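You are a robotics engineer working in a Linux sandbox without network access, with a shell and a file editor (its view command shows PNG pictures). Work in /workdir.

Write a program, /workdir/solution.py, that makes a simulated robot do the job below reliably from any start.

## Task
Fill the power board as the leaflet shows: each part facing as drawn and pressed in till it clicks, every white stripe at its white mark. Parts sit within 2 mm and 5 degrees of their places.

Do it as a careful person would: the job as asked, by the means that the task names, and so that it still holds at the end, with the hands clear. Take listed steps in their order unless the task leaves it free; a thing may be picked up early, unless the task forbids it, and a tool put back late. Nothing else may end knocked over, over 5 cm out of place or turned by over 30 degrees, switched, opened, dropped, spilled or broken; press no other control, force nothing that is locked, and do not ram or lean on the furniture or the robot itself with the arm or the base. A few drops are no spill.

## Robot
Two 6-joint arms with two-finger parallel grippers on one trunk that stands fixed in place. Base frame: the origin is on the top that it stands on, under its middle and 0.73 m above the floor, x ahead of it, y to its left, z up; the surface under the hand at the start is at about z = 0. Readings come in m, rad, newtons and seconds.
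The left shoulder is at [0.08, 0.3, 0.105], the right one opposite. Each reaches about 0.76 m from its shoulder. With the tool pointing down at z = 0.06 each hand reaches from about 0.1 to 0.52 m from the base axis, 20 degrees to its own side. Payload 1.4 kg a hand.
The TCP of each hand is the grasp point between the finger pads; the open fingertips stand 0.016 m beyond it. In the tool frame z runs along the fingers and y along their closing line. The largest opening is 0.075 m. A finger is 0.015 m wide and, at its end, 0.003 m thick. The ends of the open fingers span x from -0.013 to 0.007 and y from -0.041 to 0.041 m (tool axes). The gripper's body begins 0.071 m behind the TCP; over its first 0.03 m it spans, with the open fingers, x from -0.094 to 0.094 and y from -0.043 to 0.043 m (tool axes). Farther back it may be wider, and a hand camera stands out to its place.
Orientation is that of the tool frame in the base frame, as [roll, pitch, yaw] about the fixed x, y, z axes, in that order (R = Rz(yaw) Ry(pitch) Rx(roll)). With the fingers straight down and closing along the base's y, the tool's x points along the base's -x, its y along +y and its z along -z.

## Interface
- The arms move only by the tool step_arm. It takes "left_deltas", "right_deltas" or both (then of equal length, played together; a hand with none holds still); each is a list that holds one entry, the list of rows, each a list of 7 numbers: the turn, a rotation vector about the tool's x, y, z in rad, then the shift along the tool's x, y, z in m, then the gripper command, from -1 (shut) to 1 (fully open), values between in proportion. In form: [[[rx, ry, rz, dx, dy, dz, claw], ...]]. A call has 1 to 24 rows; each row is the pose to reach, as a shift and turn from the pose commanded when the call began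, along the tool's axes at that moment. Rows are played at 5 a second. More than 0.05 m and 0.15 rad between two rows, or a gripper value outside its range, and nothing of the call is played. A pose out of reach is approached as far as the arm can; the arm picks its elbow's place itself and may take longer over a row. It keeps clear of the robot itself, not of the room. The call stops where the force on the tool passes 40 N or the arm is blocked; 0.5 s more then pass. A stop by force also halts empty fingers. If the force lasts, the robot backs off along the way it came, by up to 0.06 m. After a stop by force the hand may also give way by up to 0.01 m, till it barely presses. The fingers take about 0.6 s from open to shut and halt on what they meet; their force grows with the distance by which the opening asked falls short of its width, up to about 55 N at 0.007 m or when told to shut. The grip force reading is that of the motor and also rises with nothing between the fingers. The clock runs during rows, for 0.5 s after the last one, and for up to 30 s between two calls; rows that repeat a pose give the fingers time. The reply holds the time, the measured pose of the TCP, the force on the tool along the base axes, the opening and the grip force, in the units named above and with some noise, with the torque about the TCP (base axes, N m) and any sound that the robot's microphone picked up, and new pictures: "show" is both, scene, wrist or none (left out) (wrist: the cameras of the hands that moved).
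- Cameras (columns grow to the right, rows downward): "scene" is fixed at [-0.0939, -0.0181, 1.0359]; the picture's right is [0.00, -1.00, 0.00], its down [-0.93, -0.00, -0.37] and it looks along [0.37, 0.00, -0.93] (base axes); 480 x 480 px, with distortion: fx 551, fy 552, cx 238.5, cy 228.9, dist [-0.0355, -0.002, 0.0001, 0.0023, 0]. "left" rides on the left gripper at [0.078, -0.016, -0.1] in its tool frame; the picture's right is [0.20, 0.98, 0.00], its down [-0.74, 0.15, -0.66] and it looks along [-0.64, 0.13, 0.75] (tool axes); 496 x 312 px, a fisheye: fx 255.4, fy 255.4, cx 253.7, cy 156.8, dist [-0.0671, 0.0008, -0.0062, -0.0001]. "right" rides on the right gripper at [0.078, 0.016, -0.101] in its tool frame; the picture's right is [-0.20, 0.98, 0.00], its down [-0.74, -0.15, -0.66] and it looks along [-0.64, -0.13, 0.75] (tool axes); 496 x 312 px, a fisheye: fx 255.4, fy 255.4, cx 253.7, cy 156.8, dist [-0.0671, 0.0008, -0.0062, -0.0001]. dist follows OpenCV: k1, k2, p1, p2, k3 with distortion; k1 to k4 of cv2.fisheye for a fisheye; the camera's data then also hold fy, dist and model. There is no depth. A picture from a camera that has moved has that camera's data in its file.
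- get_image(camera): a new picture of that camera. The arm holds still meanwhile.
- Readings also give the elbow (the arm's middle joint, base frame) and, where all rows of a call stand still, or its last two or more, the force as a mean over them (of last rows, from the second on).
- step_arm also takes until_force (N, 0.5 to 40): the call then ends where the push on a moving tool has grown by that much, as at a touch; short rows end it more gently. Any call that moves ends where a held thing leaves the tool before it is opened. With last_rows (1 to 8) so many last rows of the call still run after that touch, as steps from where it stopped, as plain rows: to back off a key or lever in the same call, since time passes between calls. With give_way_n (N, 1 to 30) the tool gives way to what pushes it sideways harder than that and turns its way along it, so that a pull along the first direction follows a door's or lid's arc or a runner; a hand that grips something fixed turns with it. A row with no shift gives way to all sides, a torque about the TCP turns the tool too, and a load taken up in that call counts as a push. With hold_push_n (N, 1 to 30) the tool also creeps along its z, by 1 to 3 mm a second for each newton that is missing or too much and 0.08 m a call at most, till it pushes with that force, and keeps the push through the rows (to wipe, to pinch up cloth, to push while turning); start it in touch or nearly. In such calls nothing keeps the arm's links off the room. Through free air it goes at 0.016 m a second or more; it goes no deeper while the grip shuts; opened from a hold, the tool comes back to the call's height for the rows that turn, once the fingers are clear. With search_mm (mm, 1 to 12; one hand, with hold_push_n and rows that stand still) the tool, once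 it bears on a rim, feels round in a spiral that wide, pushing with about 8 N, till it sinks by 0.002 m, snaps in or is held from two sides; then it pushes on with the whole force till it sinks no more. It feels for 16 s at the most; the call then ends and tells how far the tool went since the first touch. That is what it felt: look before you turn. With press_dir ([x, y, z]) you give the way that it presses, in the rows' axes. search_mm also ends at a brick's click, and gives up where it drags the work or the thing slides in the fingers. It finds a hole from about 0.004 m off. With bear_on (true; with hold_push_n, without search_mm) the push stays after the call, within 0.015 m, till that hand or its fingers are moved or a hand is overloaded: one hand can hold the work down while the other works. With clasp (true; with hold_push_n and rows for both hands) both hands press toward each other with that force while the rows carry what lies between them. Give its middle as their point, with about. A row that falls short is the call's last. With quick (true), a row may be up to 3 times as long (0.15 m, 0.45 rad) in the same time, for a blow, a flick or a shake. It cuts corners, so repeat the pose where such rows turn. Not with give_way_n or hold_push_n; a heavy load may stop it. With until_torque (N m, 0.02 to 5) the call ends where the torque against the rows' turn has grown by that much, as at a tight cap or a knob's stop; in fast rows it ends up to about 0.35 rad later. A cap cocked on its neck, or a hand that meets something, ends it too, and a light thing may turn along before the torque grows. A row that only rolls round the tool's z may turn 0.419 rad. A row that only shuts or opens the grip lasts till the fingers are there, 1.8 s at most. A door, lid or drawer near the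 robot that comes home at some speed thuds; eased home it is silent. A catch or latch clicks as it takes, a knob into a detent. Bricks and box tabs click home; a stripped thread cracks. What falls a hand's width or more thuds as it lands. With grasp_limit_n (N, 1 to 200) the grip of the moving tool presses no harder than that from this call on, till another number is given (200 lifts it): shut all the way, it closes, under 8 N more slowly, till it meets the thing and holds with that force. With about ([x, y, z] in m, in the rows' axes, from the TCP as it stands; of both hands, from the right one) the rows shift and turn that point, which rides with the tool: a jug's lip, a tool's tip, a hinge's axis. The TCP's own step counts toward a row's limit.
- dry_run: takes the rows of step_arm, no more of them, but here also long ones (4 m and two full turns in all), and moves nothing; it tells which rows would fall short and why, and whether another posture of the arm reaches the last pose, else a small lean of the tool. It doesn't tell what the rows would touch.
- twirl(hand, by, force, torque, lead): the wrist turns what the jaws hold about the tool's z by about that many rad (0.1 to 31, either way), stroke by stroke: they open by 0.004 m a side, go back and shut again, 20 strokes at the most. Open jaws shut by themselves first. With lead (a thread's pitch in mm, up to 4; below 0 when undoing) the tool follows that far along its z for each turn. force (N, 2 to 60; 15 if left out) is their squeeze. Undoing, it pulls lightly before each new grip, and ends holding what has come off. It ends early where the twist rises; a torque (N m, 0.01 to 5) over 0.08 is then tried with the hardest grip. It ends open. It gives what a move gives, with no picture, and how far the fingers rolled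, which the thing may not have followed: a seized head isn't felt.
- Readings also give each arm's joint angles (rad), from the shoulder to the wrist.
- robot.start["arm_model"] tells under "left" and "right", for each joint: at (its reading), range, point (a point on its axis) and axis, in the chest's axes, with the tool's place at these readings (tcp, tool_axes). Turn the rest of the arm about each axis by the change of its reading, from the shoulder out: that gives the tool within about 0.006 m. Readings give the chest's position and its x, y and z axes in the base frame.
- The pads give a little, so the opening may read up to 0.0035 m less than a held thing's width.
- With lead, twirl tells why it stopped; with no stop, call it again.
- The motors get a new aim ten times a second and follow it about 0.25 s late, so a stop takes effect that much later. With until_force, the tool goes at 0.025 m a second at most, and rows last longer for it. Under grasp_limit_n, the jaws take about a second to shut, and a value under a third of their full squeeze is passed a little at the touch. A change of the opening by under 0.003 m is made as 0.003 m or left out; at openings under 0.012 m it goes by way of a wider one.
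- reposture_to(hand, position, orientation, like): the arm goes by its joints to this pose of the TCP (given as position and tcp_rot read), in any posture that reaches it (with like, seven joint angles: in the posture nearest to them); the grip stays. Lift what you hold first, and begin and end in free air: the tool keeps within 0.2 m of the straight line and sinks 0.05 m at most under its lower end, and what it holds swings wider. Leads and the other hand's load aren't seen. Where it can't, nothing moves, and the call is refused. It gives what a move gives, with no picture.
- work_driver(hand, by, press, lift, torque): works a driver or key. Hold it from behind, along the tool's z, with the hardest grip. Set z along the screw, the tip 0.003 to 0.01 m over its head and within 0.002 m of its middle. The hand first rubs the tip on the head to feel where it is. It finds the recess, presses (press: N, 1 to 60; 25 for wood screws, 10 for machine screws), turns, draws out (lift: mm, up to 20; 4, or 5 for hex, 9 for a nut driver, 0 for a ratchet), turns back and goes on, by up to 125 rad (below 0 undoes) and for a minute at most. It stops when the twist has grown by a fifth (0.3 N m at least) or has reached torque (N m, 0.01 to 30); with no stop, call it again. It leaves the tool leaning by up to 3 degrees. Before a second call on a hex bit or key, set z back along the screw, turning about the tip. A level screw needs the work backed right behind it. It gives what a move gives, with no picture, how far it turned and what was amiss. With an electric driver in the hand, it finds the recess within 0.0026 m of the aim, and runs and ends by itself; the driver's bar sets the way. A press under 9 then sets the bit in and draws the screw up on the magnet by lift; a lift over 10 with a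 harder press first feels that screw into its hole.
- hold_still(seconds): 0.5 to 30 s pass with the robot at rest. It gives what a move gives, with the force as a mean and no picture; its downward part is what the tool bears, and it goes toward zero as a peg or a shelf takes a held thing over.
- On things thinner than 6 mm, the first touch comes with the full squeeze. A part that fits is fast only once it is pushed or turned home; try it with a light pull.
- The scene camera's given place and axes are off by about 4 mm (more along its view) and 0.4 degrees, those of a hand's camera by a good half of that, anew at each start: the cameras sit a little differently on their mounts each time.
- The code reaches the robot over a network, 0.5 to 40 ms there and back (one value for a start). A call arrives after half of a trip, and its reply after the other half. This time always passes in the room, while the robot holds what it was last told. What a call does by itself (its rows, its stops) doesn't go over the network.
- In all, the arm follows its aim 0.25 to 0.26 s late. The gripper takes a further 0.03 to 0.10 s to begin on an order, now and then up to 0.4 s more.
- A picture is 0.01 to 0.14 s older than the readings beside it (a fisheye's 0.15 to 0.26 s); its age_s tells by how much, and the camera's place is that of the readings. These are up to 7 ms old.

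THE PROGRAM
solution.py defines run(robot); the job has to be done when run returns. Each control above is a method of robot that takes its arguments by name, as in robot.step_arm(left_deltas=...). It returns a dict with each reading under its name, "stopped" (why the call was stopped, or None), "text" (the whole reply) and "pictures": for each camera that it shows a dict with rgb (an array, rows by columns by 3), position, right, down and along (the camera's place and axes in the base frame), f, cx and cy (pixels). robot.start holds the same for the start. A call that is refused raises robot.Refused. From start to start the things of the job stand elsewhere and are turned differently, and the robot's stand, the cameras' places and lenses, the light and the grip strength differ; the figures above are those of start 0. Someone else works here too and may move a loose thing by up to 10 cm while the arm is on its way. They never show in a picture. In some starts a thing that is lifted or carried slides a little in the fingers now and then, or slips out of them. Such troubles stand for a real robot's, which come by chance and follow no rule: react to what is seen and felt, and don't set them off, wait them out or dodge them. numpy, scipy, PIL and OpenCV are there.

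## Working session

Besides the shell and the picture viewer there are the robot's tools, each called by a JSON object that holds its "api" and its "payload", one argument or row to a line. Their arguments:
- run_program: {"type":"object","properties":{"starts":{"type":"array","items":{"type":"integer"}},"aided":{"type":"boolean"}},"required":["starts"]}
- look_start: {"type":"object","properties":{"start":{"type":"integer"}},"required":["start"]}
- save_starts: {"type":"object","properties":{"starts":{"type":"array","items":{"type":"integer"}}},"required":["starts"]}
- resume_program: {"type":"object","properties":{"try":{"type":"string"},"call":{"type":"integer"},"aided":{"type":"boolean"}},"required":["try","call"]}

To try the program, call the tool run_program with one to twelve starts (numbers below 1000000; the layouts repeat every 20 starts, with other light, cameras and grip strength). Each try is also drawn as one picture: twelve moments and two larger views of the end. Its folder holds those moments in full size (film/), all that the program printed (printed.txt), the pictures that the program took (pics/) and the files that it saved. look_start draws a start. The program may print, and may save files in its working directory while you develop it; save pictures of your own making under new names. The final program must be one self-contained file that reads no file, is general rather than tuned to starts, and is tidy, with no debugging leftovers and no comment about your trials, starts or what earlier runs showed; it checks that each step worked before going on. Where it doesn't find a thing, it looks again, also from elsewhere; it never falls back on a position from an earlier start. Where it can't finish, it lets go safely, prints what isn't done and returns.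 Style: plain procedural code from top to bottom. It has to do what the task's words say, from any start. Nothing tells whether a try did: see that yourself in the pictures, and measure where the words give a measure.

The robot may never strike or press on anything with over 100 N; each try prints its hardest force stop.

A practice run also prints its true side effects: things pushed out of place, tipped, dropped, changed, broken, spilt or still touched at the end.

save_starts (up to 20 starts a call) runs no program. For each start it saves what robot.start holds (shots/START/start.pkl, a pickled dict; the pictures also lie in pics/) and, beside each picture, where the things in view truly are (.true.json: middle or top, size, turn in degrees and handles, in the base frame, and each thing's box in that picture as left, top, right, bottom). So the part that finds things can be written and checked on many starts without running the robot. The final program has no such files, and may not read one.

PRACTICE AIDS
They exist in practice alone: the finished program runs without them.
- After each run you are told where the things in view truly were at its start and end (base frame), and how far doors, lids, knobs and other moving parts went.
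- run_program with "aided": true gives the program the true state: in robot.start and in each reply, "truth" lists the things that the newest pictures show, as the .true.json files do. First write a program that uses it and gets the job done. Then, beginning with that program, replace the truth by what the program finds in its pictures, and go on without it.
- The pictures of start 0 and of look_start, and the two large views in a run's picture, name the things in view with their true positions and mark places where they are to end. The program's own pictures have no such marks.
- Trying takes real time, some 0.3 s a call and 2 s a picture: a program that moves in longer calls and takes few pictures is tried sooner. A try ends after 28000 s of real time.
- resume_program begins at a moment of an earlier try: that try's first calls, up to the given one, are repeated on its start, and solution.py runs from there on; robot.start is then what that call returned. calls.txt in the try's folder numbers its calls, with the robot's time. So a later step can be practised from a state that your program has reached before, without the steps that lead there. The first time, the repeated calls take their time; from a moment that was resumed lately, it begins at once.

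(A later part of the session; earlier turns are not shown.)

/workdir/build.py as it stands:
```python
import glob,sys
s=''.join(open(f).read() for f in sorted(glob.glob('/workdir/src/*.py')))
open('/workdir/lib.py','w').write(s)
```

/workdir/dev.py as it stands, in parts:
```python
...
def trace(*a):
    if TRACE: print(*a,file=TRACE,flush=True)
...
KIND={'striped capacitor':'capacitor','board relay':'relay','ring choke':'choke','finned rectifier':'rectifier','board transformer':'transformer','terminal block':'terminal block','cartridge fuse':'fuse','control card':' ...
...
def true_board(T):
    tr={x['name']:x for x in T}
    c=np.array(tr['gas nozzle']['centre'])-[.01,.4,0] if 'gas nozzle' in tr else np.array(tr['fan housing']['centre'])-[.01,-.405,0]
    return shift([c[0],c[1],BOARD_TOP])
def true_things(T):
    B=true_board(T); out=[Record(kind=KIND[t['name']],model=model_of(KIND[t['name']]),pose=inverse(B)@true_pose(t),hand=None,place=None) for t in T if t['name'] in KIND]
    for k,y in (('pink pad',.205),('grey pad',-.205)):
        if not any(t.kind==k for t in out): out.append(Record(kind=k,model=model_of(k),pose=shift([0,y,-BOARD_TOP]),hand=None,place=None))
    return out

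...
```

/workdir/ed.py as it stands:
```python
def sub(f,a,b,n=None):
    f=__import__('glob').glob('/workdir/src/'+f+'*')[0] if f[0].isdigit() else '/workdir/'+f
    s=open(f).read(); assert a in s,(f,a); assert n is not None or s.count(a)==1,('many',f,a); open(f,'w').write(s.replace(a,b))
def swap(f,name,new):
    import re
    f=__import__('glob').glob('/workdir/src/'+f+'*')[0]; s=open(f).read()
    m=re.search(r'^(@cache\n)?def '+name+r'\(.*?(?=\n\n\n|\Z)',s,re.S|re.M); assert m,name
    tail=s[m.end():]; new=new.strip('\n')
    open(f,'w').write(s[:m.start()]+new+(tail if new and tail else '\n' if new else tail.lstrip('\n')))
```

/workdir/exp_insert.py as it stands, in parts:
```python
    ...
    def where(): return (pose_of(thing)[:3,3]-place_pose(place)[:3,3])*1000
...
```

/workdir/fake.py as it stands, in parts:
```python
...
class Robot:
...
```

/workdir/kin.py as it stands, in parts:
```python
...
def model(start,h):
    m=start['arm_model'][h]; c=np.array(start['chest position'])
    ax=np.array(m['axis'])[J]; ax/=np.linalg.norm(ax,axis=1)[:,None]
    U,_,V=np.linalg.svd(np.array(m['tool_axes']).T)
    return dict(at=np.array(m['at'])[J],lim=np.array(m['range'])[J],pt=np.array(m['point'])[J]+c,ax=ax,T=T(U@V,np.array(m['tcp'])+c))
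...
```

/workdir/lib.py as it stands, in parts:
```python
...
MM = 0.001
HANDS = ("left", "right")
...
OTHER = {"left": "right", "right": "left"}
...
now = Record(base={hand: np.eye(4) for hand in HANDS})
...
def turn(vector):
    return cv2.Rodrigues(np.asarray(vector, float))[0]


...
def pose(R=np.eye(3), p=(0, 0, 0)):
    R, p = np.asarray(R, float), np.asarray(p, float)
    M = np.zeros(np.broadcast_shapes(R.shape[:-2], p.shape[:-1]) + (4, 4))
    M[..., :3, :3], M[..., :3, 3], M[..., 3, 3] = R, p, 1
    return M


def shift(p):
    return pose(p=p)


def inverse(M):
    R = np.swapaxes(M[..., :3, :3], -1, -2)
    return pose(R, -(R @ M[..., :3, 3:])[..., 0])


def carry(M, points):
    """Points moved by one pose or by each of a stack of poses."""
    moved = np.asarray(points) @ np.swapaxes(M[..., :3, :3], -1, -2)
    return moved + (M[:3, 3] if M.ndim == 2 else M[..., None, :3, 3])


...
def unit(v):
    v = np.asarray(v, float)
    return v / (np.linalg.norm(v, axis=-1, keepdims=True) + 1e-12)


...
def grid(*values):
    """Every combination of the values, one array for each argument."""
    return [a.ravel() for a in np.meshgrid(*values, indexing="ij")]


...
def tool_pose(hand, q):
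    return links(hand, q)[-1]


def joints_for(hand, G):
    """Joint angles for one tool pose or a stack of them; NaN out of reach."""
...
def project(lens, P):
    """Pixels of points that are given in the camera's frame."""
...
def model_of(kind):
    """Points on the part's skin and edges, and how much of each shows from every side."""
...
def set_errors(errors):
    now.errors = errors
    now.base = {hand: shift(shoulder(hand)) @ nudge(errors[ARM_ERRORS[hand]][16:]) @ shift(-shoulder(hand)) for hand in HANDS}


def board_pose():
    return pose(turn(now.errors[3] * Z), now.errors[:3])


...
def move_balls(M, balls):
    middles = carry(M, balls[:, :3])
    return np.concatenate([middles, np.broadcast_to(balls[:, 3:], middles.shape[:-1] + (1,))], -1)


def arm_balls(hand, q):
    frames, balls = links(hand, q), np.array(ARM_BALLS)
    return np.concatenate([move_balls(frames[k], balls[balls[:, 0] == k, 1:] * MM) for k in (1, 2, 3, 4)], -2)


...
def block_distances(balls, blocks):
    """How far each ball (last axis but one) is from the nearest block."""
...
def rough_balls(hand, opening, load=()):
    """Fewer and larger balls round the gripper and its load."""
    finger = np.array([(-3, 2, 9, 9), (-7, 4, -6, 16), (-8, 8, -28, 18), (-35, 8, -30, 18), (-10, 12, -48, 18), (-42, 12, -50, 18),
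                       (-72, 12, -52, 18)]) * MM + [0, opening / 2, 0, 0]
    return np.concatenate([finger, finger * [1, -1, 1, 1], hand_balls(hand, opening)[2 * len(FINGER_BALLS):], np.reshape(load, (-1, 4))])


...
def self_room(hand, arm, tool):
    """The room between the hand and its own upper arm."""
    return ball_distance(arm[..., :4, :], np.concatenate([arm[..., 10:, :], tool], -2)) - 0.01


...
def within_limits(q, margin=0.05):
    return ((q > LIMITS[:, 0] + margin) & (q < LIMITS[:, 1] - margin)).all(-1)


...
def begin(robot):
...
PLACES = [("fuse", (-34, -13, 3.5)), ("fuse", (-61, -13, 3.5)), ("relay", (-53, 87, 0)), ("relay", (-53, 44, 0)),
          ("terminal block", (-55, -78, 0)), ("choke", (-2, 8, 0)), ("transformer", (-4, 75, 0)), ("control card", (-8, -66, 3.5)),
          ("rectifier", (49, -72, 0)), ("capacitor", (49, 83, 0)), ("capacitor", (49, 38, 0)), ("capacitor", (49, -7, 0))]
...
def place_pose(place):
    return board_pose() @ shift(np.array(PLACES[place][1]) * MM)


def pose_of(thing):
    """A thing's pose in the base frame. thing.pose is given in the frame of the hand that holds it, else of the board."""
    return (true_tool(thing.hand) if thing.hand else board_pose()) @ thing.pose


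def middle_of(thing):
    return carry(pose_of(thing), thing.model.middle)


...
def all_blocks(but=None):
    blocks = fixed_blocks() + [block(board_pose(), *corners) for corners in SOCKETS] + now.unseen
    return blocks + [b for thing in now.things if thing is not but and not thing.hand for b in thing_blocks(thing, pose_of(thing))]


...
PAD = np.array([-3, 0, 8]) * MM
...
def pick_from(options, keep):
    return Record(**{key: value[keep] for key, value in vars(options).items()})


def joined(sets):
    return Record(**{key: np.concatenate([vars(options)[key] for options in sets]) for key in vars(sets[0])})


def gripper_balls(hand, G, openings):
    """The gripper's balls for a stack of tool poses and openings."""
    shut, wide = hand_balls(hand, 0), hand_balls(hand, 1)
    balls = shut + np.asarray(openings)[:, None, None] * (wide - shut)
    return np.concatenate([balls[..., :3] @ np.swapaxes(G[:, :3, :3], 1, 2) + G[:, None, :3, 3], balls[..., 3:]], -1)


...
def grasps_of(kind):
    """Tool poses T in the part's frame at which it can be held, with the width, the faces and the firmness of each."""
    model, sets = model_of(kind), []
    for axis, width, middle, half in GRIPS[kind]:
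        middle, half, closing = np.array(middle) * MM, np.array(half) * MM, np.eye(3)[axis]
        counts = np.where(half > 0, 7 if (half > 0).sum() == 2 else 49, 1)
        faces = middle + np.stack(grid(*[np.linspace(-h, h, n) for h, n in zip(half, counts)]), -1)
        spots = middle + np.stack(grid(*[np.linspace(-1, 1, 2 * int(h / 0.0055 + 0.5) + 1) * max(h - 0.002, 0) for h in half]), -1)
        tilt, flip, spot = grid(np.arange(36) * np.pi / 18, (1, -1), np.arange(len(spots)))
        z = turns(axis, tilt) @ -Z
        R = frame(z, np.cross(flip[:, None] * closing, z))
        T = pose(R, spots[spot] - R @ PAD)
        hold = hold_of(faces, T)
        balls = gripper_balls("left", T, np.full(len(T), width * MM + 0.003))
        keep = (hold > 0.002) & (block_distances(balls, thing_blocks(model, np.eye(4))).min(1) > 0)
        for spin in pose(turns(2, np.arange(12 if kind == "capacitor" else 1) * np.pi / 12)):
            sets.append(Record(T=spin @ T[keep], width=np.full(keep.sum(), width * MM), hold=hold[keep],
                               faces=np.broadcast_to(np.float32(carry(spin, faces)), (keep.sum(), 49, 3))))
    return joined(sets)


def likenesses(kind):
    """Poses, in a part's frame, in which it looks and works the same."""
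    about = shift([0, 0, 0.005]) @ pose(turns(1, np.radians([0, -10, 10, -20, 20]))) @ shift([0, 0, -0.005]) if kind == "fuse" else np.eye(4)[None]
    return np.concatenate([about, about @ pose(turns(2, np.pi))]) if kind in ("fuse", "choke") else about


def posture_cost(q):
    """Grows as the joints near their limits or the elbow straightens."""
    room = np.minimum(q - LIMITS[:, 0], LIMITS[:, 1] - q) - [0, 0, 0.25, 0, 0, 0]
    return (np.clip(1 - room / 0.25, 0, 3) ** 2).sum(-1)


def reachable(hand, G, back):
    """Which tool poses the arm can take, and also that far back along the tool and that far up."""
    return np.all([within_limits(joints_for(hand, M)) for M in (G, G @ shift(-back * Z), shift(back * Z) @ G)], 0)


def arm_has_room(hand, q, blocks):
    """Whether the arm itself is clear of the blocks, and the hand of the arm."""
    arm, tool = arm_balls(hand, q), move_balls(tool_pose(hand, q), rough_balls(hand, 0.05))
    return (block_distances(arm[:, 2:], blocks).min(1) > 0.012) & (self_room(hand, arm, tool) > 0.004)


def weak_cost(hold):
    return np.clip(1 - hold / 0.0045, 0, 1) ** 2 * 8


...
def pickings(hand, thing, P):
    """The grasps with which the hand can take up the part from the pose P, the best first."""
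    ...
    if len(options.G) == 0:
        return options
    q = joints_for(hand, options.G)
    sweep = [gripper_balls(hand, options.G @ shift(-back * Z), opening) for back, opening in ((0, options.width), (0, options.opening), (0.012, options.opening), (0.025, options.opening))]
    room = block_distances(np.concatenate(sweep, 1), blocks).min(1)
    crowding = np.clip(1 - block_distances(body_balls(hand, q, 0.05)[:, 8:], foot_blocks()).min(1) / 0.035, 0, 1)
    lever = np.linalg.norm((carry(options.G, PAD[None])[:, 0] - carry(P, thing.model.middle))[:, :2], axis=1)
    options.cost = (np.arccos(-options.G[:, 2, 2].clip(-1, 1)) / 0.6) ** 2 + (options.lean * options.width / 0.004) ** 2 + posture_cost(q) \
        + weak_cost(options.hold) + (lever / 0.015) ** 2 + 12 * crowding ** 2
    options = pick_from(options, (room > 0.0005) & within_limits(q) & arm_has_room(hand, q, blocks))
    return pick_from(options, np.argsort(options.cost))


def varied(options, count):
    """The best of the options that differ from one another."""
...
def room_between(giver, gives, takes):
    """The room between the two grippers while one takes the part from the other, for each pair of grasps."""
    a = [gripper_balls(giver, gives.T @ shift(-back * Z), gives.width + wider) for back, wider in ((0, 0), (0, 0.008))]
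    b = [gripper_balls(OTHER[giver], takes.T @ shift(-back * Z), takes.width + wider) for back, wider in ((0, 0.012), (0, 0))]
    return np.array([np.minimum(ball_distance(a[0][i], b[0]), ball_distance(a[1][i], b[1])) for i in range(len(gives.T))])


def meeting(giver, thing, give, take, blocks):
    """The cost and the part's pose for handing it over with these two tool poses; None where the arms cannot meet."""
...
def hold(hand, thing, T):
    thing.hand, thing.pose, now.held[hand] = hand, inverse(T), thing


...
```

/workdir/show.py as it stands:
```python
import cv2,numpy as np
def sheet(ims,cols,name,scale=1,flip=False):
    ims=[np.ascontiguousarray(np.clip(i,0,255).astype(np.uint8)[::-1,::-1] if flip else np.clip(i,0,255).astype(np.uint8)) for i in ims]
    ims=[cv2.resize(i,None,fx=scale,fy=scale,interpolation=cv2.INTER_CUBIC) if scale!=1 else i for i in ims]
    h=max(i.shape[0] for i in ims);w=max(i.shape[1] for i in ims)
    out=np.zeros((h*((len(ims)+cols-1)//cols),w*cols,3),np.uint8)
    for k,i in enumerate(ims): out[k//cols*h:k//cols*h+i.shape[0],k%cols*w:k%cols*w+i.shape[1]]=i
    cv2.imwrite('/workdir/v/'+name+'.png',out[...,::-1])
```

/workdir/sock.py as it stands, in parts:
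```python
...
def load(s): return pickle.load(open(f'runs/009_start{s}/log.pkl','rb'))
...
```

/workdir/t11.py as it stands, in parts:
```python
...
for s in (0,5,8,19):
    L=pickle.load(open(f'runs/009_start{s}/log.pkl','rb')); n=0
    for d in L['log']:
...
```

View /workdir/v/a.png

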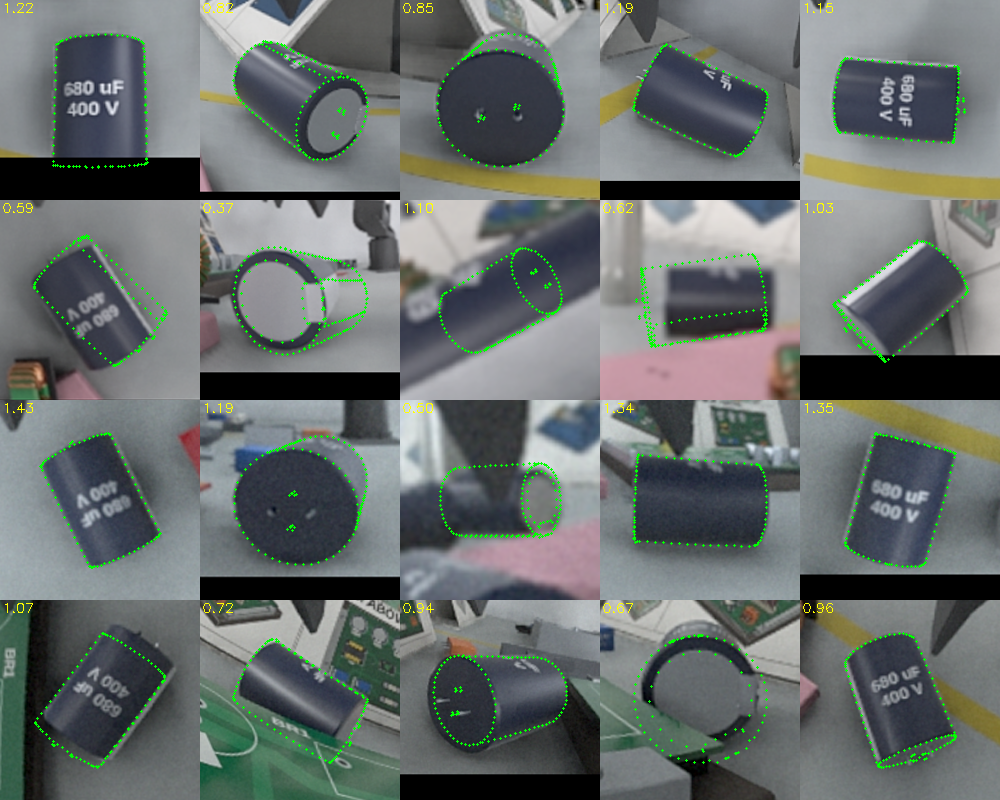

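```bash
cd /workdir; for s in 5 19; do grep -v "^aim" runs/014_start$s/peck.txt | cut -c1-100; grep "^aim" runs/014_start$s/peck.txt | sed -E 's/.*land //; s/ wig.*//' | tr '\n' ';'; echo; done
python - <<'E'
import json,glob,numpy as np
from dev import KIND
from collections import defaultdict
D=defaultdict(list)
for s in range(20):
    seen={}
    for f in glob.glob(f'shots/{s}/pics/*.true.json'):
        J=json.load(open(f)); J=J if isinstance(J,list) else J.get('things',J)
        for t in J:
            if t['name'] in KIND: seen[(t['name'],tuple(t['centre']))]=t
    for t in seen.values(): D[KIND[t['name']]].append((round(t['tilt']),round(t['centre'][2]*1000)))
from collections import Counter
for k,v in D.items(): print(k,len(v),' '.join(f'{a}/{b}'+(f'x{n}' if n>1 else '') for (a,b),n in sorted(Counter(v).items())))
E
```

```text
fuse right [ 0.79  0.58  1.35  1.2   1.29 -0.79]
push 4 turn[-0.5,0.1,-0.1] shift[0.5,0.1,4.3] [2.7, 1.5, 6.6] []
push 8 turn[-0.5,0.1,-0.3] shift[0.8,0.6,2.2] [-0.6, -0.4, 9.8] []
push 12 turn[-0.4,0.0,-0.4] shift[0.6,1.0,-1.1] [-1.5, -1.0, 13.3] ['heard: snap']
relaxed turn[-0.7,0.0,-0.3] shift[-0.2,1.9,-0.0]
terminal block right [ 0.84  0.38  1.65  1.14  1.57 -0.72]
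push 4 turn[-0.6,-0.7,1.0] shift[-0.6,-0.6,3.7] [1.4, 1.1, 7.5] []
push 8 turn[-0.4,-0.6,0.9] shift[-0.5,-0.5,3.3] [1.4, 1.3, 12.0] []
push 12 turn[-0.5,-0.5,0.9] shift[-0.7,-0.5,3.0] [0.7, -0.1, 15.8] []
push 16 turn[-0.5,-0.5,0.9] shift[-0.8,-0.4,2.7] [0.2, 0.2, 18.3] []
push 20 turn[-0.6,-0.4,0.8] shift[-1.8,-0.5,2.0] [1.3, 1.0, 23.9] []
push 24 turn[-0.8,-0.2,0.9] shift[-2.6,-1.2,0.6] [-0.3, -1.4, 26.4] []
push 28 turn[-1.1,0.2,0.8] shift[-3.2,-2.0,-2.2] [1.4, 0.1, 29.4] []
relaxed turn[-0.7,-0.7,0.8] shift[-0.4,-1.8,4.1]
-0.5,-1.4,7.2 f6;-3.6,-1.3,8.5 f6;-0.5,1.6,5.9 f2;0.0,0.6,5.7 f1;-0.1,0.7,4.8 f6;0.7,-4.1,9.7 f4;1.1,-0.8,9.5 f7;-0.6,-1.9,7.4 f6;0.1,1.0,5.0 f6;-0.1,0.8,5.2 f4;-2.8,-1.1,7.6 f4;0.1,1.0,4.7 f6;-1.0,-0.5,7.9 f4;0.4,1.4,5.2 f3;0.2,0.7,5.8 f0;1.1,-0.8,3.6 f8;-0.8,-2.6,3.7 f8;0.7,2.0,0.2 f3;-1.3,1.7,3.6 f7;0.2,1.0,2.9 f6;-0.3,-3.2,3.8 f7;0.9,-2.4,3.7 f7;-0.7,-2.3,3.8 f6;1.7,-1.5,3.6 f8;-1.7,-1.0,3.7 f6;-1.7,-0.1,3.6 f6;-0.4,-0.2,3.7 f10;-0.5,-0.9,3.4 f7;1.5,-0.1,3.7 f7;-0.3,-0.4,3.5 f4;-0.4,-0.8,3.8 f4;
control card right [ 0.87  0.69  1.12  1.22  1.46 -0.7 ]
push 4 turn[-0.3,0.1,-0.1] shift[-0.9,0.3,2.5] [1.3, 1.5, 6.1] []
push 8 turn[-0.4,0.3,-0.0] shift[-1.3,0.6,0.9] [1.2, 1.4, 10.2] ['heard: snap']
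relaxed turn[-0.2,0.3,-0.2] shift[-0.9,0.9,1.7]
rectifier left [0.67 0.68 1.1  1.23 1.67 0.66]
push 4 turn[-0.2,-0.0,-0.5] shift[0.2,-1.1,0.8] [1.7, -0.7, 6.9] []
push 8 turn[-0.2,0.0,-0.5] shift[0.3,-0.5,-0.0] [0.0, -0.4, 9.7] []
push 12 turn[-0.1,0.1,-0.7] shift[-0.7,-1.5,-0.6] [1.6, -1.0, 15.5] []
push 16 turn[-0.0,0.2,-0.6] shift[-0.8,-1.2,-1.3] [-0.8, 0.8, 17.9] []
push 20 turn[0.1,0.2,-0.6] shift[-0.7,-0.7,-2.6] [-0.7, 1.2, 23.1] ['heard: snap']
relaxed turn[-0.2,0.0,-0.4] shift[1.1,-0.7,-0.4]
0.7,-2.5,8.6 f4;-1.0,0.6,4.4 f1;-0.0,-0.0,8.7 f2;-0.4,-0.6,7.5 f3;0.0,0.9,8.6 f2;0.6,-1.1,9.0 f9;0.9,-2.8,9.0 f2;0.2,-0.2,9.0 f10;1.1,-0.7,8.8 f2;-1.0,0.5,6.4 f2;-1.3,0.7,3.3 f4;-1.3,1.0,2.7 f6;0.3,-1.3,8.8 f2;1.3,2.0,8.7 f2;-0.2,1.1,8.3 f2;-0.7,0.4,3.9 f2;0.9,-0.5,2.8 f2;-1.2,-1.0,4.9 f1;1.1,1.5,4.5 f10;1.2,-0.1,1.4 f1;1.4,0.4,2.9 f1;0.3,-1.0,3.8 f2;1.4,-0.3,1.3 f2;0.6,-1.7,6.7 f1;1.5,-0.2,7.6 f1;-0.6,0.6,4.6 f2;-2.9,-0.5,4.6 f1;-1.4,1.3,4.1 f4;-1.3,-0.4,4.4 f2;-0.0,1.4,4.5 f0;1.1,-0.3,0.7 f3;
capacitor 60 90/17x4 90/18x53 101/22 102/22 103/23
relay 40 14/17 90/8x38 111/12
choke 19 0/26 5/28 70/13 71/13 95/8x14 99/14
rectifier 20 83/16 90/13x18 90/16
transformer 20 92/16x3 105/19 139/22x16
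terminal block 20 90/8x20
fuse 40 0/5x33 0/17 9/17x2 81/5 83/5 99/5 135/5
control card 20 90/6x14 90/18x4 94/11 106/11
pink pad 14 0/6x14
grey pad 12 0/11x12
```

```bash
cd /workdir; cat plan1.py fake.py | cut -c1-220
```

```text
from dev import *
import fake,sys
for k in GRIPS:
    t=time.time(); g=grasps_of(k); print(k,len(g.T),(np.percentile(g.hold,[50,100])*1000).round(1),round(time.time()-t,1),end='; ')
print()
for s in map(int,sys.argv[1:]):
    r=fake.Robot(s); begin(r); e=now.errors.copy(); e[:3]=true_board(r.start['truth'])[:3,3]; set_errors(e); now.things=true_things(r.start['truth'])
    out=[]; t0=time.time()
    for place,(kind,_) in enumerate(PLACES):
        th=next((t for t in now.things if t.kind==kind and t.place is None),None)
        if th is None: continue
        P=pose_of(th); txt=''
        pk={h:pickings(h,th,P) for h in HANDS}; ft={h:fittings(h,th,place,grasps_of(kind)) for h in HANDS}
        for h in HANDS:
            c=lambda o:f'{o.cost[0]:.1f}' if len(o.T) else '-'
            b=best_pair(h,th,pk[h],ft[OTHER[h]]) if kind!='fuse' else None
            txt+=f" {h[0]}:p{c(pk[h])} f{c(ft[h])}"+(f" [{b.cost:.1f} room{b.room*1000:.0f} hold{b.give.hold*1000:.1f},{b.take.hold*1000:.1f} w{b.give.width*1000:.0f},{b.take.width*1000:.0f}]" if b else '')
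        print(s,kind[:5],(P[:2,3]*1000).round(),txt)
        th.place=place; th.pose=inverse(board_pose())@place_pose(place)
    print('cpu',time.time()-t0)
from lib import *
import pickle,json,glob
class Robot:
    class Refused(Exception): pass
    def __init__(s,n):
        st=pickle.load(open(f'/workdir/shots/{n}/start.pkl','rb')); st['truth']=json.load(open(glob.glob(f'/workdir/shots/{n}/pics/*scene*.true.json')[0]))['things']
        s.start=st; s.r=dict(st); s.r['stopped']=None; s.r['text']='';s.r['t']=0.
        s.G={h:pose(Rotation.from_euler('xyz',st[h+'_tcp_rot']).as_matrix(),st[h+'_position']) for h in HANDS}
    def put(s,h,G):
        s.G[h]=G; q=joints_for(h,now.base[h]@G); s.r[h+'_joint angles']=[*q[:2],0,*q[2:]]; s.r[h+'_position']=G[:3,3]; s.r[h+'_tcp_rot']=Rotation.from_matrix(G[:3,:3]).as_euler('xyz')
    def step_arm(s,**k):
        for h in HANDS:
            if h+'_deltas' in k:
                rows=np.array(k[h+'_deltas'][0]); Ms=[np.eye(4)]+[nudge(r[:6]) for r in rows]
                d=np.array([gap(a,b) for a,b in zip(Ms,Ms[1:])]); n=np.c_[np.linalg.norm(d[:,:3],axis=1),np.linalg.norm(d[:,3:],axis=1)]
                f=3 if k.get('quick') else 1
                if not (n.max(0)<[.15*f,.05*f]).all(): raise s.Refused(str(n))
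                s.put(h,s.G[h]@Ms[-1]); s.r[h+'_width']=(rows[-1][6]+1)*.0375 if rows[-1][6]>-1 else s.shut(h)
        s.r['t']+=len(rows)*.2+.5
        return dict(s.r)
    def shut(s,h):
        import inspect
        for f in inspect.stack():
            L=f.frame.f_locals
            if f.function=='pick': return float(L['grasp'].width)
            if f.function=='hand_over' and h==L['taker']: return float(L['pair'].take.width)
        return s.r[h+'_width']
    def reposture_to(s,hand,position,orientation):
        s.put(hand,pose(Rotation.from_euler('xyz',orientation).as_matrix(),position)); s.r['t']+=1; return dict(s.r)
    def hold_still(s,seconds): return dict(s.r)
    def get_image(s,camera):
        p=dict(s.start['pictures'][camera]); p['rgb']=p['rgb']*0+100
        return dict(pictures={camera:p},truth=s.start['truth'])
if __name__=='__main__':
    import sys,solution,os,time
    os.makedirs('/tmp/x_start'+sys.argv[1],exist_ok=True); os.chdir('/tmp/x_start'+sys.argv[1]); r=Robot(int(sys.argv[1])); t=time.time(); solution.run(r); print('sim',r.r['t'],'cpu',time.time()-t)
```

```bash
cd /workdir; cat > /tmp/e.py <<'E'
from ed import *
# ---- planner
swap('50','fittings','''
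def shunned(hand, thing, T):
    """A cost for tool poses, in the part's frame, that lie near those which have failed."""
    cost = np.zeros(len(T))
    for failed in (inverse(F) @ T for who, F in thing.failures if who == hand):
        cost += 8 * np.exp((np.trace(failed[:, :3, :3], axis1=1, axis2=2) - 3) / 0.25 - (failed[:, :3, 3] ** 2).sum(1) / 0.02 ** 2)
    return cost


def fittings(hand, thing, place, grasps, slack=0):
    """Those of the grasps with which the hand can press the part into its place, the best first. Slack eases the margins."""
    sets, blocks = [], all_blocks(but=thing)
    for same in likenesses(thing.kind):
        G = place_pose(place) @ same @ grasps.T
        options = pick_from(Record(**vars(grasps) | {"G": G, "same": np.broadcast_to(same, G.shape)}), G[:, 2, 2] < -np.cos(0.56 + 0.12 * slack))
        sets.append(pick_from(options, reachable(hand, options.G, 0.03 - 0.015 * slack, 0.06 - 0.04 * slack)))
    options = joined(sets)
    if len(options.G) == 0:
        return options
    q = joints_for(hand, options.G)
    room = block_distances(gripper_balls(hand, options.G, options.width + 0.005), blocks).min(1)
    under = carry(inverse(options.T), np.array([[0, 0, thing.model.high[2] / 2]]))[:, 0] - PAD
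    lever = np.linalg.norm((options.G[:, :2, :3] @ under[..., None])[..., 0], axis=1)
    options.cost = options.cost + (np.arccos(-options.G[:, 2, 2].clip(-1, 1)) / 0.35) ** 2 + posture_cost(q) + weak_cost(options.hold) \\
        + (lever / 0.005) ** 2 + 4 * np.clip(1 - room / 0.004, 0, 2) ** 2 + shunned(hand, thing, options.T)
    options = pick_from(options, (room > (-0.003 if thing.kind == "fuse" else 0.0005) - 0.003 * slack) & arm_has_room(hand, q, blocks, slack))
    return pick_from(options, np.argsort(options.cost))
''')
swap('50','reachable','''
def reachable(hand, G, back, margin=0.05):
    """Which tool poses the arm can take, and also that far back along the tool and that far up."""
    return np.all([within_limits(joints_for(hand, M), margin) for M in (G, G @ shift(-back * Z), shift(back * Z) @ G)], 0)
''')
swap('50','arm_has_room','''
def arm_has_room(hand, q, blocks, slack=0):
    """Whether the arm itself is clear of the blocks, and the hand of the arm."""
    arm, tool = arm_balls(hand, q), move_balls(tool_pose(hand, q), rough_balls(hand, 0.05))
    return np.minimum(block_distances(arm[:, 2:], blocks).min(1) - 0.012, self_room(hand, arm, tool) - 0.004) > -0.006 * slack
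''')
sub('50',"hold=hold[keep],\n","hold=hold[keep], cost=np.zeros(keep.sum()),\n")
sub('50',"+ (lever / 0.015) ** 2 + 12 * crowding ** 2\n","+ (lever / 0.015) ** 2 + 12 * crowding ** 2 + shunned(hand, thing, options.T)\n    options.approach = inverse(P) @ options.G\n")
swap('50','best_pair','''
def pair_costs(room, slack=0):
    return np.where(room > 0.002 - 0.003 * slack, 6 * np.clip(1 - room / 0.008, 0, 2) ** 2, np.inf)


def best_pair(giver, thing, gives, takes, slack=0):
    """The cheapest way of handing the part over from one of the first grasps to one of the second; None where there is none."""
    gives, takes = varied(gives, 30), varied(takes, 50 if len(gives.T) > 1 else 200)
    if len(gives.T) == 0 or len(takes.T) == 0:
        return None
    cost = gives.cost[:, None] + takes.cost + pair_costs(room_between(giver, gives, takes), slack)
    for _ in range(6):
        i, j = np.unravel_index(cost.argmin(), cost.shape)
        if np.isinf(cost[i, j]):
            break
        met = meeting(giver, thing, gives.T[i], takes.T[j], all_blocks(but=thing))
        if met:
            return Record(cost=cost[i, j] + met[0], grasp=pick_from(gives, i), take=pick_from(takes, j), P=met[1])
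        cost[np.ix_(*[np.einsum("nij,ij->n", o.T[:, :3, :3], o.T[k, :3, :3]) > 2.8 for o, k in ((gives, i), (takes, j))])] = np.inf
    return None


def stopovers(hand, thing, takes):
    """Grasps from which the hand can give the part back to one of the other hand's grasps, the best first."""
    grasps, takes = grasps_of(thing.kind), varied(takes, 8)
    firm = np.flatnonzero(grasps.hold > 0.7 * np.median(grasps.hold))
    options = pick_from(grasps, now.chance.permutation(firm)[:300 if len(takes.T) else 0])
    if len(options.T):
        options.cost = weak_cost(options.hold) + shunned(hand, thing, options.T) \\
            + (takes.cost[:, None] + pair_costs(room_between(OTHER[hand], takes, options))).min(0)
    return pick_from(options, np.argsort(options.cost))


def way_on(hand, thing, place, grasps, slack=0):
    """The cheapest way to the place from one of this hand's grasps: straight, by the other hand, or there and back. None where there is none."""
    if len(grasps.T) == 0:
        return None
    direct = fittings(hand, thing, place, grasps, slack)
    ways = [Record(cost=direct.cost[0], grasp=pick_from(direct, 0), take=None)] if len(direct.T) else []
    for giver, toll, enough in ((OTHER[hand], 3, 8 + 8 * slack), (hand, 8, 16 + 8 * slack)):
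        if all(way.cost > enough for way in ways):
            takes = fittings(giver, thing, place, grasps_of(thing.kind))
            way = best_pair(hand, thing, grasps, stopovers(OTHER[hand], thing, takes) if giver == hand else takes, slack)
            ways += [Record(**vars(way) | {"cost": way.cost + toll})] if way else []
    return min(ways, key=lambda way: way.cost, default=None)
''')
sub('50','''    for giver, toll, enough in ((OTHER[hand], 3, 8 + 8 * slack), (hand, 8, 16 + 8 * slack)):
        if all(way.cost > enough for way in ways):
            takes = fittings(giver, thing, place, grasps_of(thing.kind))
            way = best_pair(hand, thing, grasps, stopovers(OTHER[hand], thing, takes) if giver == hand else takes, slack)''','''    for fitter, toll, enough in ((OTHER[hand], 3, 8 + 8 * slack), (hand, 8, 16 + 8 * slack)):
        if all(way.cost > enough for way in ways):
            takes = fittings(fitter, thing, place, grasps_of(thing.kind))
            way = best_pair(hand, thing, grasps, stopovers(OTHER[hand], thing, takes) if fitter == hand else takes, slack)''')
sub('40','def pose_of(thing):','''def new_thing(kind, P):
    return Record(kind=kind, model=model_of(kind), pose=inverse(board_pose()) @ P, hand=None, place=None, failures=[])


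def pose_of(thing):''')
sub('dev.py',"hand=None,place=None)","hand=None,place=None,failures=[])",2)
E
PYTHONPATH=. python /tmp/e.py; python build.py
cat > plan1.py <<'E'
from dev import *
import fake,sys,json,glob
def all_truth(s):
    seen={}
    for f in glob.glob(f'shots/{s}/pics/*.true.json'):
        for t in json.load(open(f))['things']: seen[(t['name'],tuple(t['centre']))]=t
    return list(seen.values())
def setup(s):
    r=fake.Robot(s); begin(r); T=all_truth(s); e=now.errors.copy(); e[:3]=true_board(T)[:3,3]; set_errors(e); now.things=true_things(T)
    for t in now.things:
        if t.kind=='capacitor': c=middle_of(t); R=pose_of(t)[:3,:3]@turn(0*Z); t.pose=inverse(board_pose())@pose(R,c-R@t.model.middle)
if __name__=='__main__':
  for s in map(int,sys.argv[1:]):
    setup(s); out=[]; t0=time.process_time()
    for place,(kind,_) in enumerate(PLACES):
        ths=[t for t in now.things if t.kind==kind and t.place is None]
        if not ths: out.append(kind[:3]+'?'); continue
        ways=[(w.cost,h,i,w) for i,th in enumerate(ths) for h in HANDS if (w:=way_on(h,th,place,pickings(h,th,pose_of(th))))]
        if ways:
            c,h,i,w=min(ways); th=ths[i]; out.append(f"{kind[:3]}:{h[0]}{'d' if w.take is None else '' if hasattr(w.take,'same') else '2'}{c:.0f}")
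        else: th=ths[0]; out.append(f"{kind[:3]}:NONE{[len(pickings(h,th,pose_of(th)).T) for h in HANDS]}{(middle_of(th)*1000).round().astype(int).tolist()}".replace(' ',''))
        th.place=place; th.pose=inverse(board_pose())@place_pose(place)
    print(s,(board_pose()[:2,3]*100).round(),*out,'cpu %.0f'%(time.process_time()-t0),flush=True)
E
(OMP_NUM_THREADS=1 python plan1.py 0 1 2 3 4 5 6 7 8 9 > /tmp/a.txt 2>&1 &  OMP_NUM_THREADS=1 python plan1.py 10 11 12 13 14 15 16 17 18 19 > /tmp/b.txt 2>&1; wait); cat /tmp/a.txt /tmp/b.txt
```

```text
0 [35.  0.] fus:rd3 fus:rd7 rel:r6 rel:l6 ter:r6 cho:r6 tra:r6 con:l6 rec:r7 cap:l6 cap:l7 cap:l7 cpu 9
1 [ 35. -20.] fus:rd3 fus:rd6 rel:r6 rel:r10 ter:r211 cho:r11 tra:r7 con:NONE[0,0][463,-294,6] rec:r213 cap:l5 cap:l6 cap:r212 cpu 10
2 [30.  5.] fus:rd3 fus:NONE[0,0][222,181,5] rel:l6 rel:l7 ter:r5 cho:l6 tra:r6 con:r10 rec:r6 cap:l7 cap:l7 cap:l9 cpu 10
3 [35. 10.] fus:ld3 fus:NONE[0,0][276,-35,5] rel:l8 rel:l8 ter:l5 cho:r7 tra:r6 con:r6 rec:r6 cap:r5 cap:l8 cap:l7 cpu 9
4 [30. 15.] fus:ld3 fus:rd3 rel:ld0 rel:l7 ter:l5 cho:l12 tra:r6 con:l6 rec:r5 cap:r5 cap:l9 cap:l9 cpu 10
5 [35.  0.] fus:rd4 fus:rd6 rel:l6 rel:l6 ter:r5 cho:ld0 tra:r6 con:l6 rec:r9 cap:r5 cap:l7 cap:l6 cpu 10
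6 [35. 10.] fus:rd3 fus:rd3 rel:r6 rel:l212 ter:r5 cho:l7 tra:r6 con:r7 rec:r6 cap:r5 cap:l8 cap:l8 cpu 9
7 [ 35. -10.] fus:rd3 fus:rd9 rel:l5 rel:l6 ter:r7 cho:l6 tra:l6 con:r8 rec:r212 cap:r5 cap:l6 cap:l6 cpu 10
8 [35.  0.] fus:rd3 fus:rd3 rel:r5 rel:l7 ter:r20 cho:l9 tra:r6 con:NONE[0,0][237,100,6] rec:l6 cap:r5 cap:l7 cap:l6 cpu 10
9 [35.  0.] fus:rd3 fus:ld3 rel:l6 rel:l8 ter:r6 cho:NONE[0,0][253,-53,8] tra:r5 con:r6 rec:r6 cap:r5 cap:r7 cap:l6 cpu 8
10 [35.  0.] fus:rd3 fus:rd3 rel:l7 rel:l11 ter:r6 cho:r6 tra:r6 con:l6 rec:r9 cap:r6 cap:l7 cap:l6 cpu 10
11 [35. 10.] fus:rd3 fus:rd3 rel:r6 rel:l7 ter:l6 cho:r6 tra:r6 con:NONE[0,0][446,134,11] rec:r6 cap:l211 cap:l8 cap:l211 cpu 12
12 [ 35. -10.] fus:rd3 fus:NONE[0,0][265,83,5] rel:r5 rel:r6 ter:NONE[0,0][150,-311,8] cho:l7 tra:r6 con:r9 rec:r211 cap:l5 cap:l6 cap:l7 cpu 7
13 [35.  0.] fus:rd3 fus:rd3 rel:r5 rel:l6 ter:r7 cho:r6 tra:r6 con:NONE[0,0][343,-299,6] rec:l6 cap:l6 cap:l7 cap:l18 cpu 14
14 [ 35. -10.] fus:ld3 fus:rd6 rel:l6 rel:r6 ter:l10 cho:ld0 tra:r7 con:r13 rec:r211 cap:l6 cap:l6 cap:l6 cpu 12
15 [35. 10.] fus:rd3 fus:rd3 rel:l8 rel:l217 ter:l6 cho:l7 tra:r6 con:r6 rec:r6 cap:r10 cap:l8 cap:NONE[0,0][154,318,18] cpu 11
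16 [ 35. -20.] fus:rd9 fus:NONE[0,0][138,-349,5] rel:l5 rel:r7 ter:r212 cho:NONE[0,0][455,-301,8] tra:r16 con:r211 rec:r213 cap:l5 cap:l6 cap:r210 cpu 11
17 [ 35. -10.] fus:ld3 fus:rd3 rel:l6 rel:r9 ter:r7 cho:l6 tra:r6 con:r9 rec:r213 cap:r5 cap:l6 cap:l6 cpu 9
18 [35. 20.] fus:ld3 fus:ld3 rel:r6 rel:l212 ter:r6 cho? tra:r7 con:r6 rec:r7 cap:l211 cap:l221 cap:NONE[0,0][512,182,17] cpu 11
19 [35. 10.] fus:rd5 fus:NONE[0,1][254,-21,5] rel:r5 rel:l7 ter:r7 cho:l6 tra:r6 con:r6 rec:r5 cap:r8 cap:l8 cap:l8 cpu 12
```

```bash
cd /workdir; cat > t12.py <<'E'
from plan1 import *
import show
cases=[(1,463,-294),(2,222,181),(3,276,-35),(8,237,100),(9,253,-53),(11,446,134),(12,265,83),(12,150,-311),(13,343,-299),(15,154,318),(16,138,-349),(16,455,-301),(18,512,182),(19,254,-21),(18,0,0)]
ims=[]
for s,x,y in cases[:-1]:
    setup(s); c=np.array([x,y,0])*MM; im=np.full((240,240,3),230,np.uint8)
    px=lambda p:np.round(120-(p[...,1::-1]-c[1::-1])*1500).astype(np.int32)
    for into,half in all_blocks()[1:]:
        P=carry(inverse(into),np.stack(grid(*[(-h,h) for h in half]),-1)); P=P[P[:,2]<.15] if half[2]>.1 else P
        if len(P)>2: cv2.polylines(im,[cv2.convexHull(px(P))],True,(0,0,0),1)
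    for t in now.things:
        if 'pad' not in t.kind: cv2.fillPoly(im,[cv2.convexHull(px(carry(pose_of(t),t.model.corners)))],(200,0,0) if np.linalg.norm(middle_of(t)[:2]-c[:2])<.004 else (0,0,200))
    cv2.putText(im,f'{s} {x},{y}',(2,12),0,.45,(0,120,0)); ims.append(im)
show.sheet(ims,5,'a')
E
python t12.py
```

```text
(no output)
```

View /workdir/v/a.png

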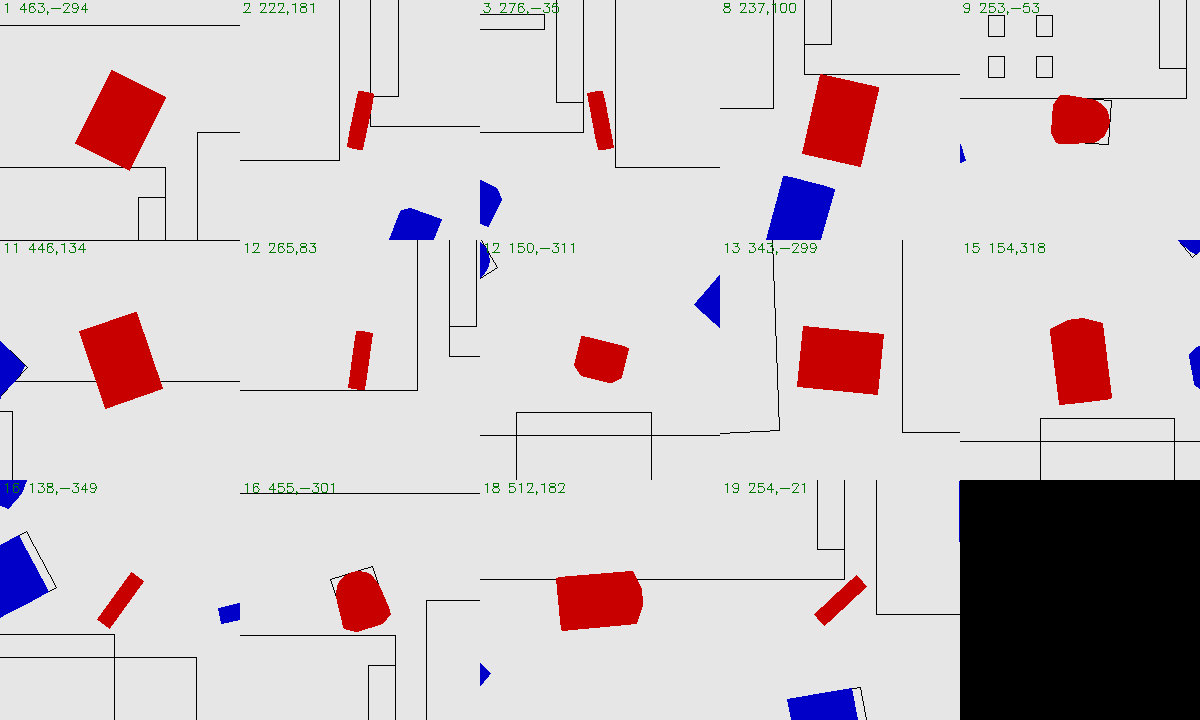

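```bash
cd /workdir; cat > t13.py <<'E'
from lib import *
import pickle,show
C=[]
for s in (0,5,8,19):
    L=pickle.load(open(f'runs/009_start{s}/log.pkl','rb'))
    for i,d in enumerate(L['log']):
        cam=inverse(d['board'])@d['camera']; e=cam[:3,3]
        for corner in ((-78,-115),(-78,115),(78,115),(78,-115),(-78,0),(78,0)):
            p=np.r_[corner,-10]*MM; px=project(d['lens'],carry(inverse(cam),p)); dist=np.linalg.norm(e-p)
            out=(e-p)[:2]@unit(np.array(corner)/[78,115])/dist
            if 50<px[0]<446 and 30<px[1]<190 and d['marks']>=10: C.append((dist/(out+.01) if out>0 else 9,s,i,corner,px,d,cam))
C.sort(key=lambda c:c[0]); ims=[]; used=set()
for c in C:
    if (c[1],c[2]) in used or len(ims)>=6: continue
    used.add((c[1],c[2])); d=c[5]; k=3; M=np.array([[-k,0,k*(c[4][0]+66)],[0,-k,k*(c[4][1]+50)]])
    im=cv2.warpAffine(d['rgb'],M,(400,300),flags=cv2.INTER_CUBIC); im=(255*(im/255)**.6).astype(np.uint8)
    for (X_,Y_,z),col in (((75,110,0),(255,0,0)),((82,124,-21),(0,255,255))):
        t=np.linspace(-1,1,40); pts=np.concatenate([np.c_[t*X_,0*t+s*Y_,0*t+z] for s in (1,-1)]+[np.c_[0*t+s*X_,t*Y_,0*t+z] for s in (1,-1)])*MM
        for q in project(d['lens'],carry(inverse(c[6]),pts))@M[:,:2].T+M[:,2]: cv2.circle(im,np.round(q).clip(-9,999).astype(int),1,col,-1)
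    cv2.putText(im,f'{c[1]} {c[2]} {c[3]}',(2,12),0,.45,(255,255,0)); ims.append(im)
show.sheet(ims,3,'a')
E
python t13.py
```

```text
(no output)
```

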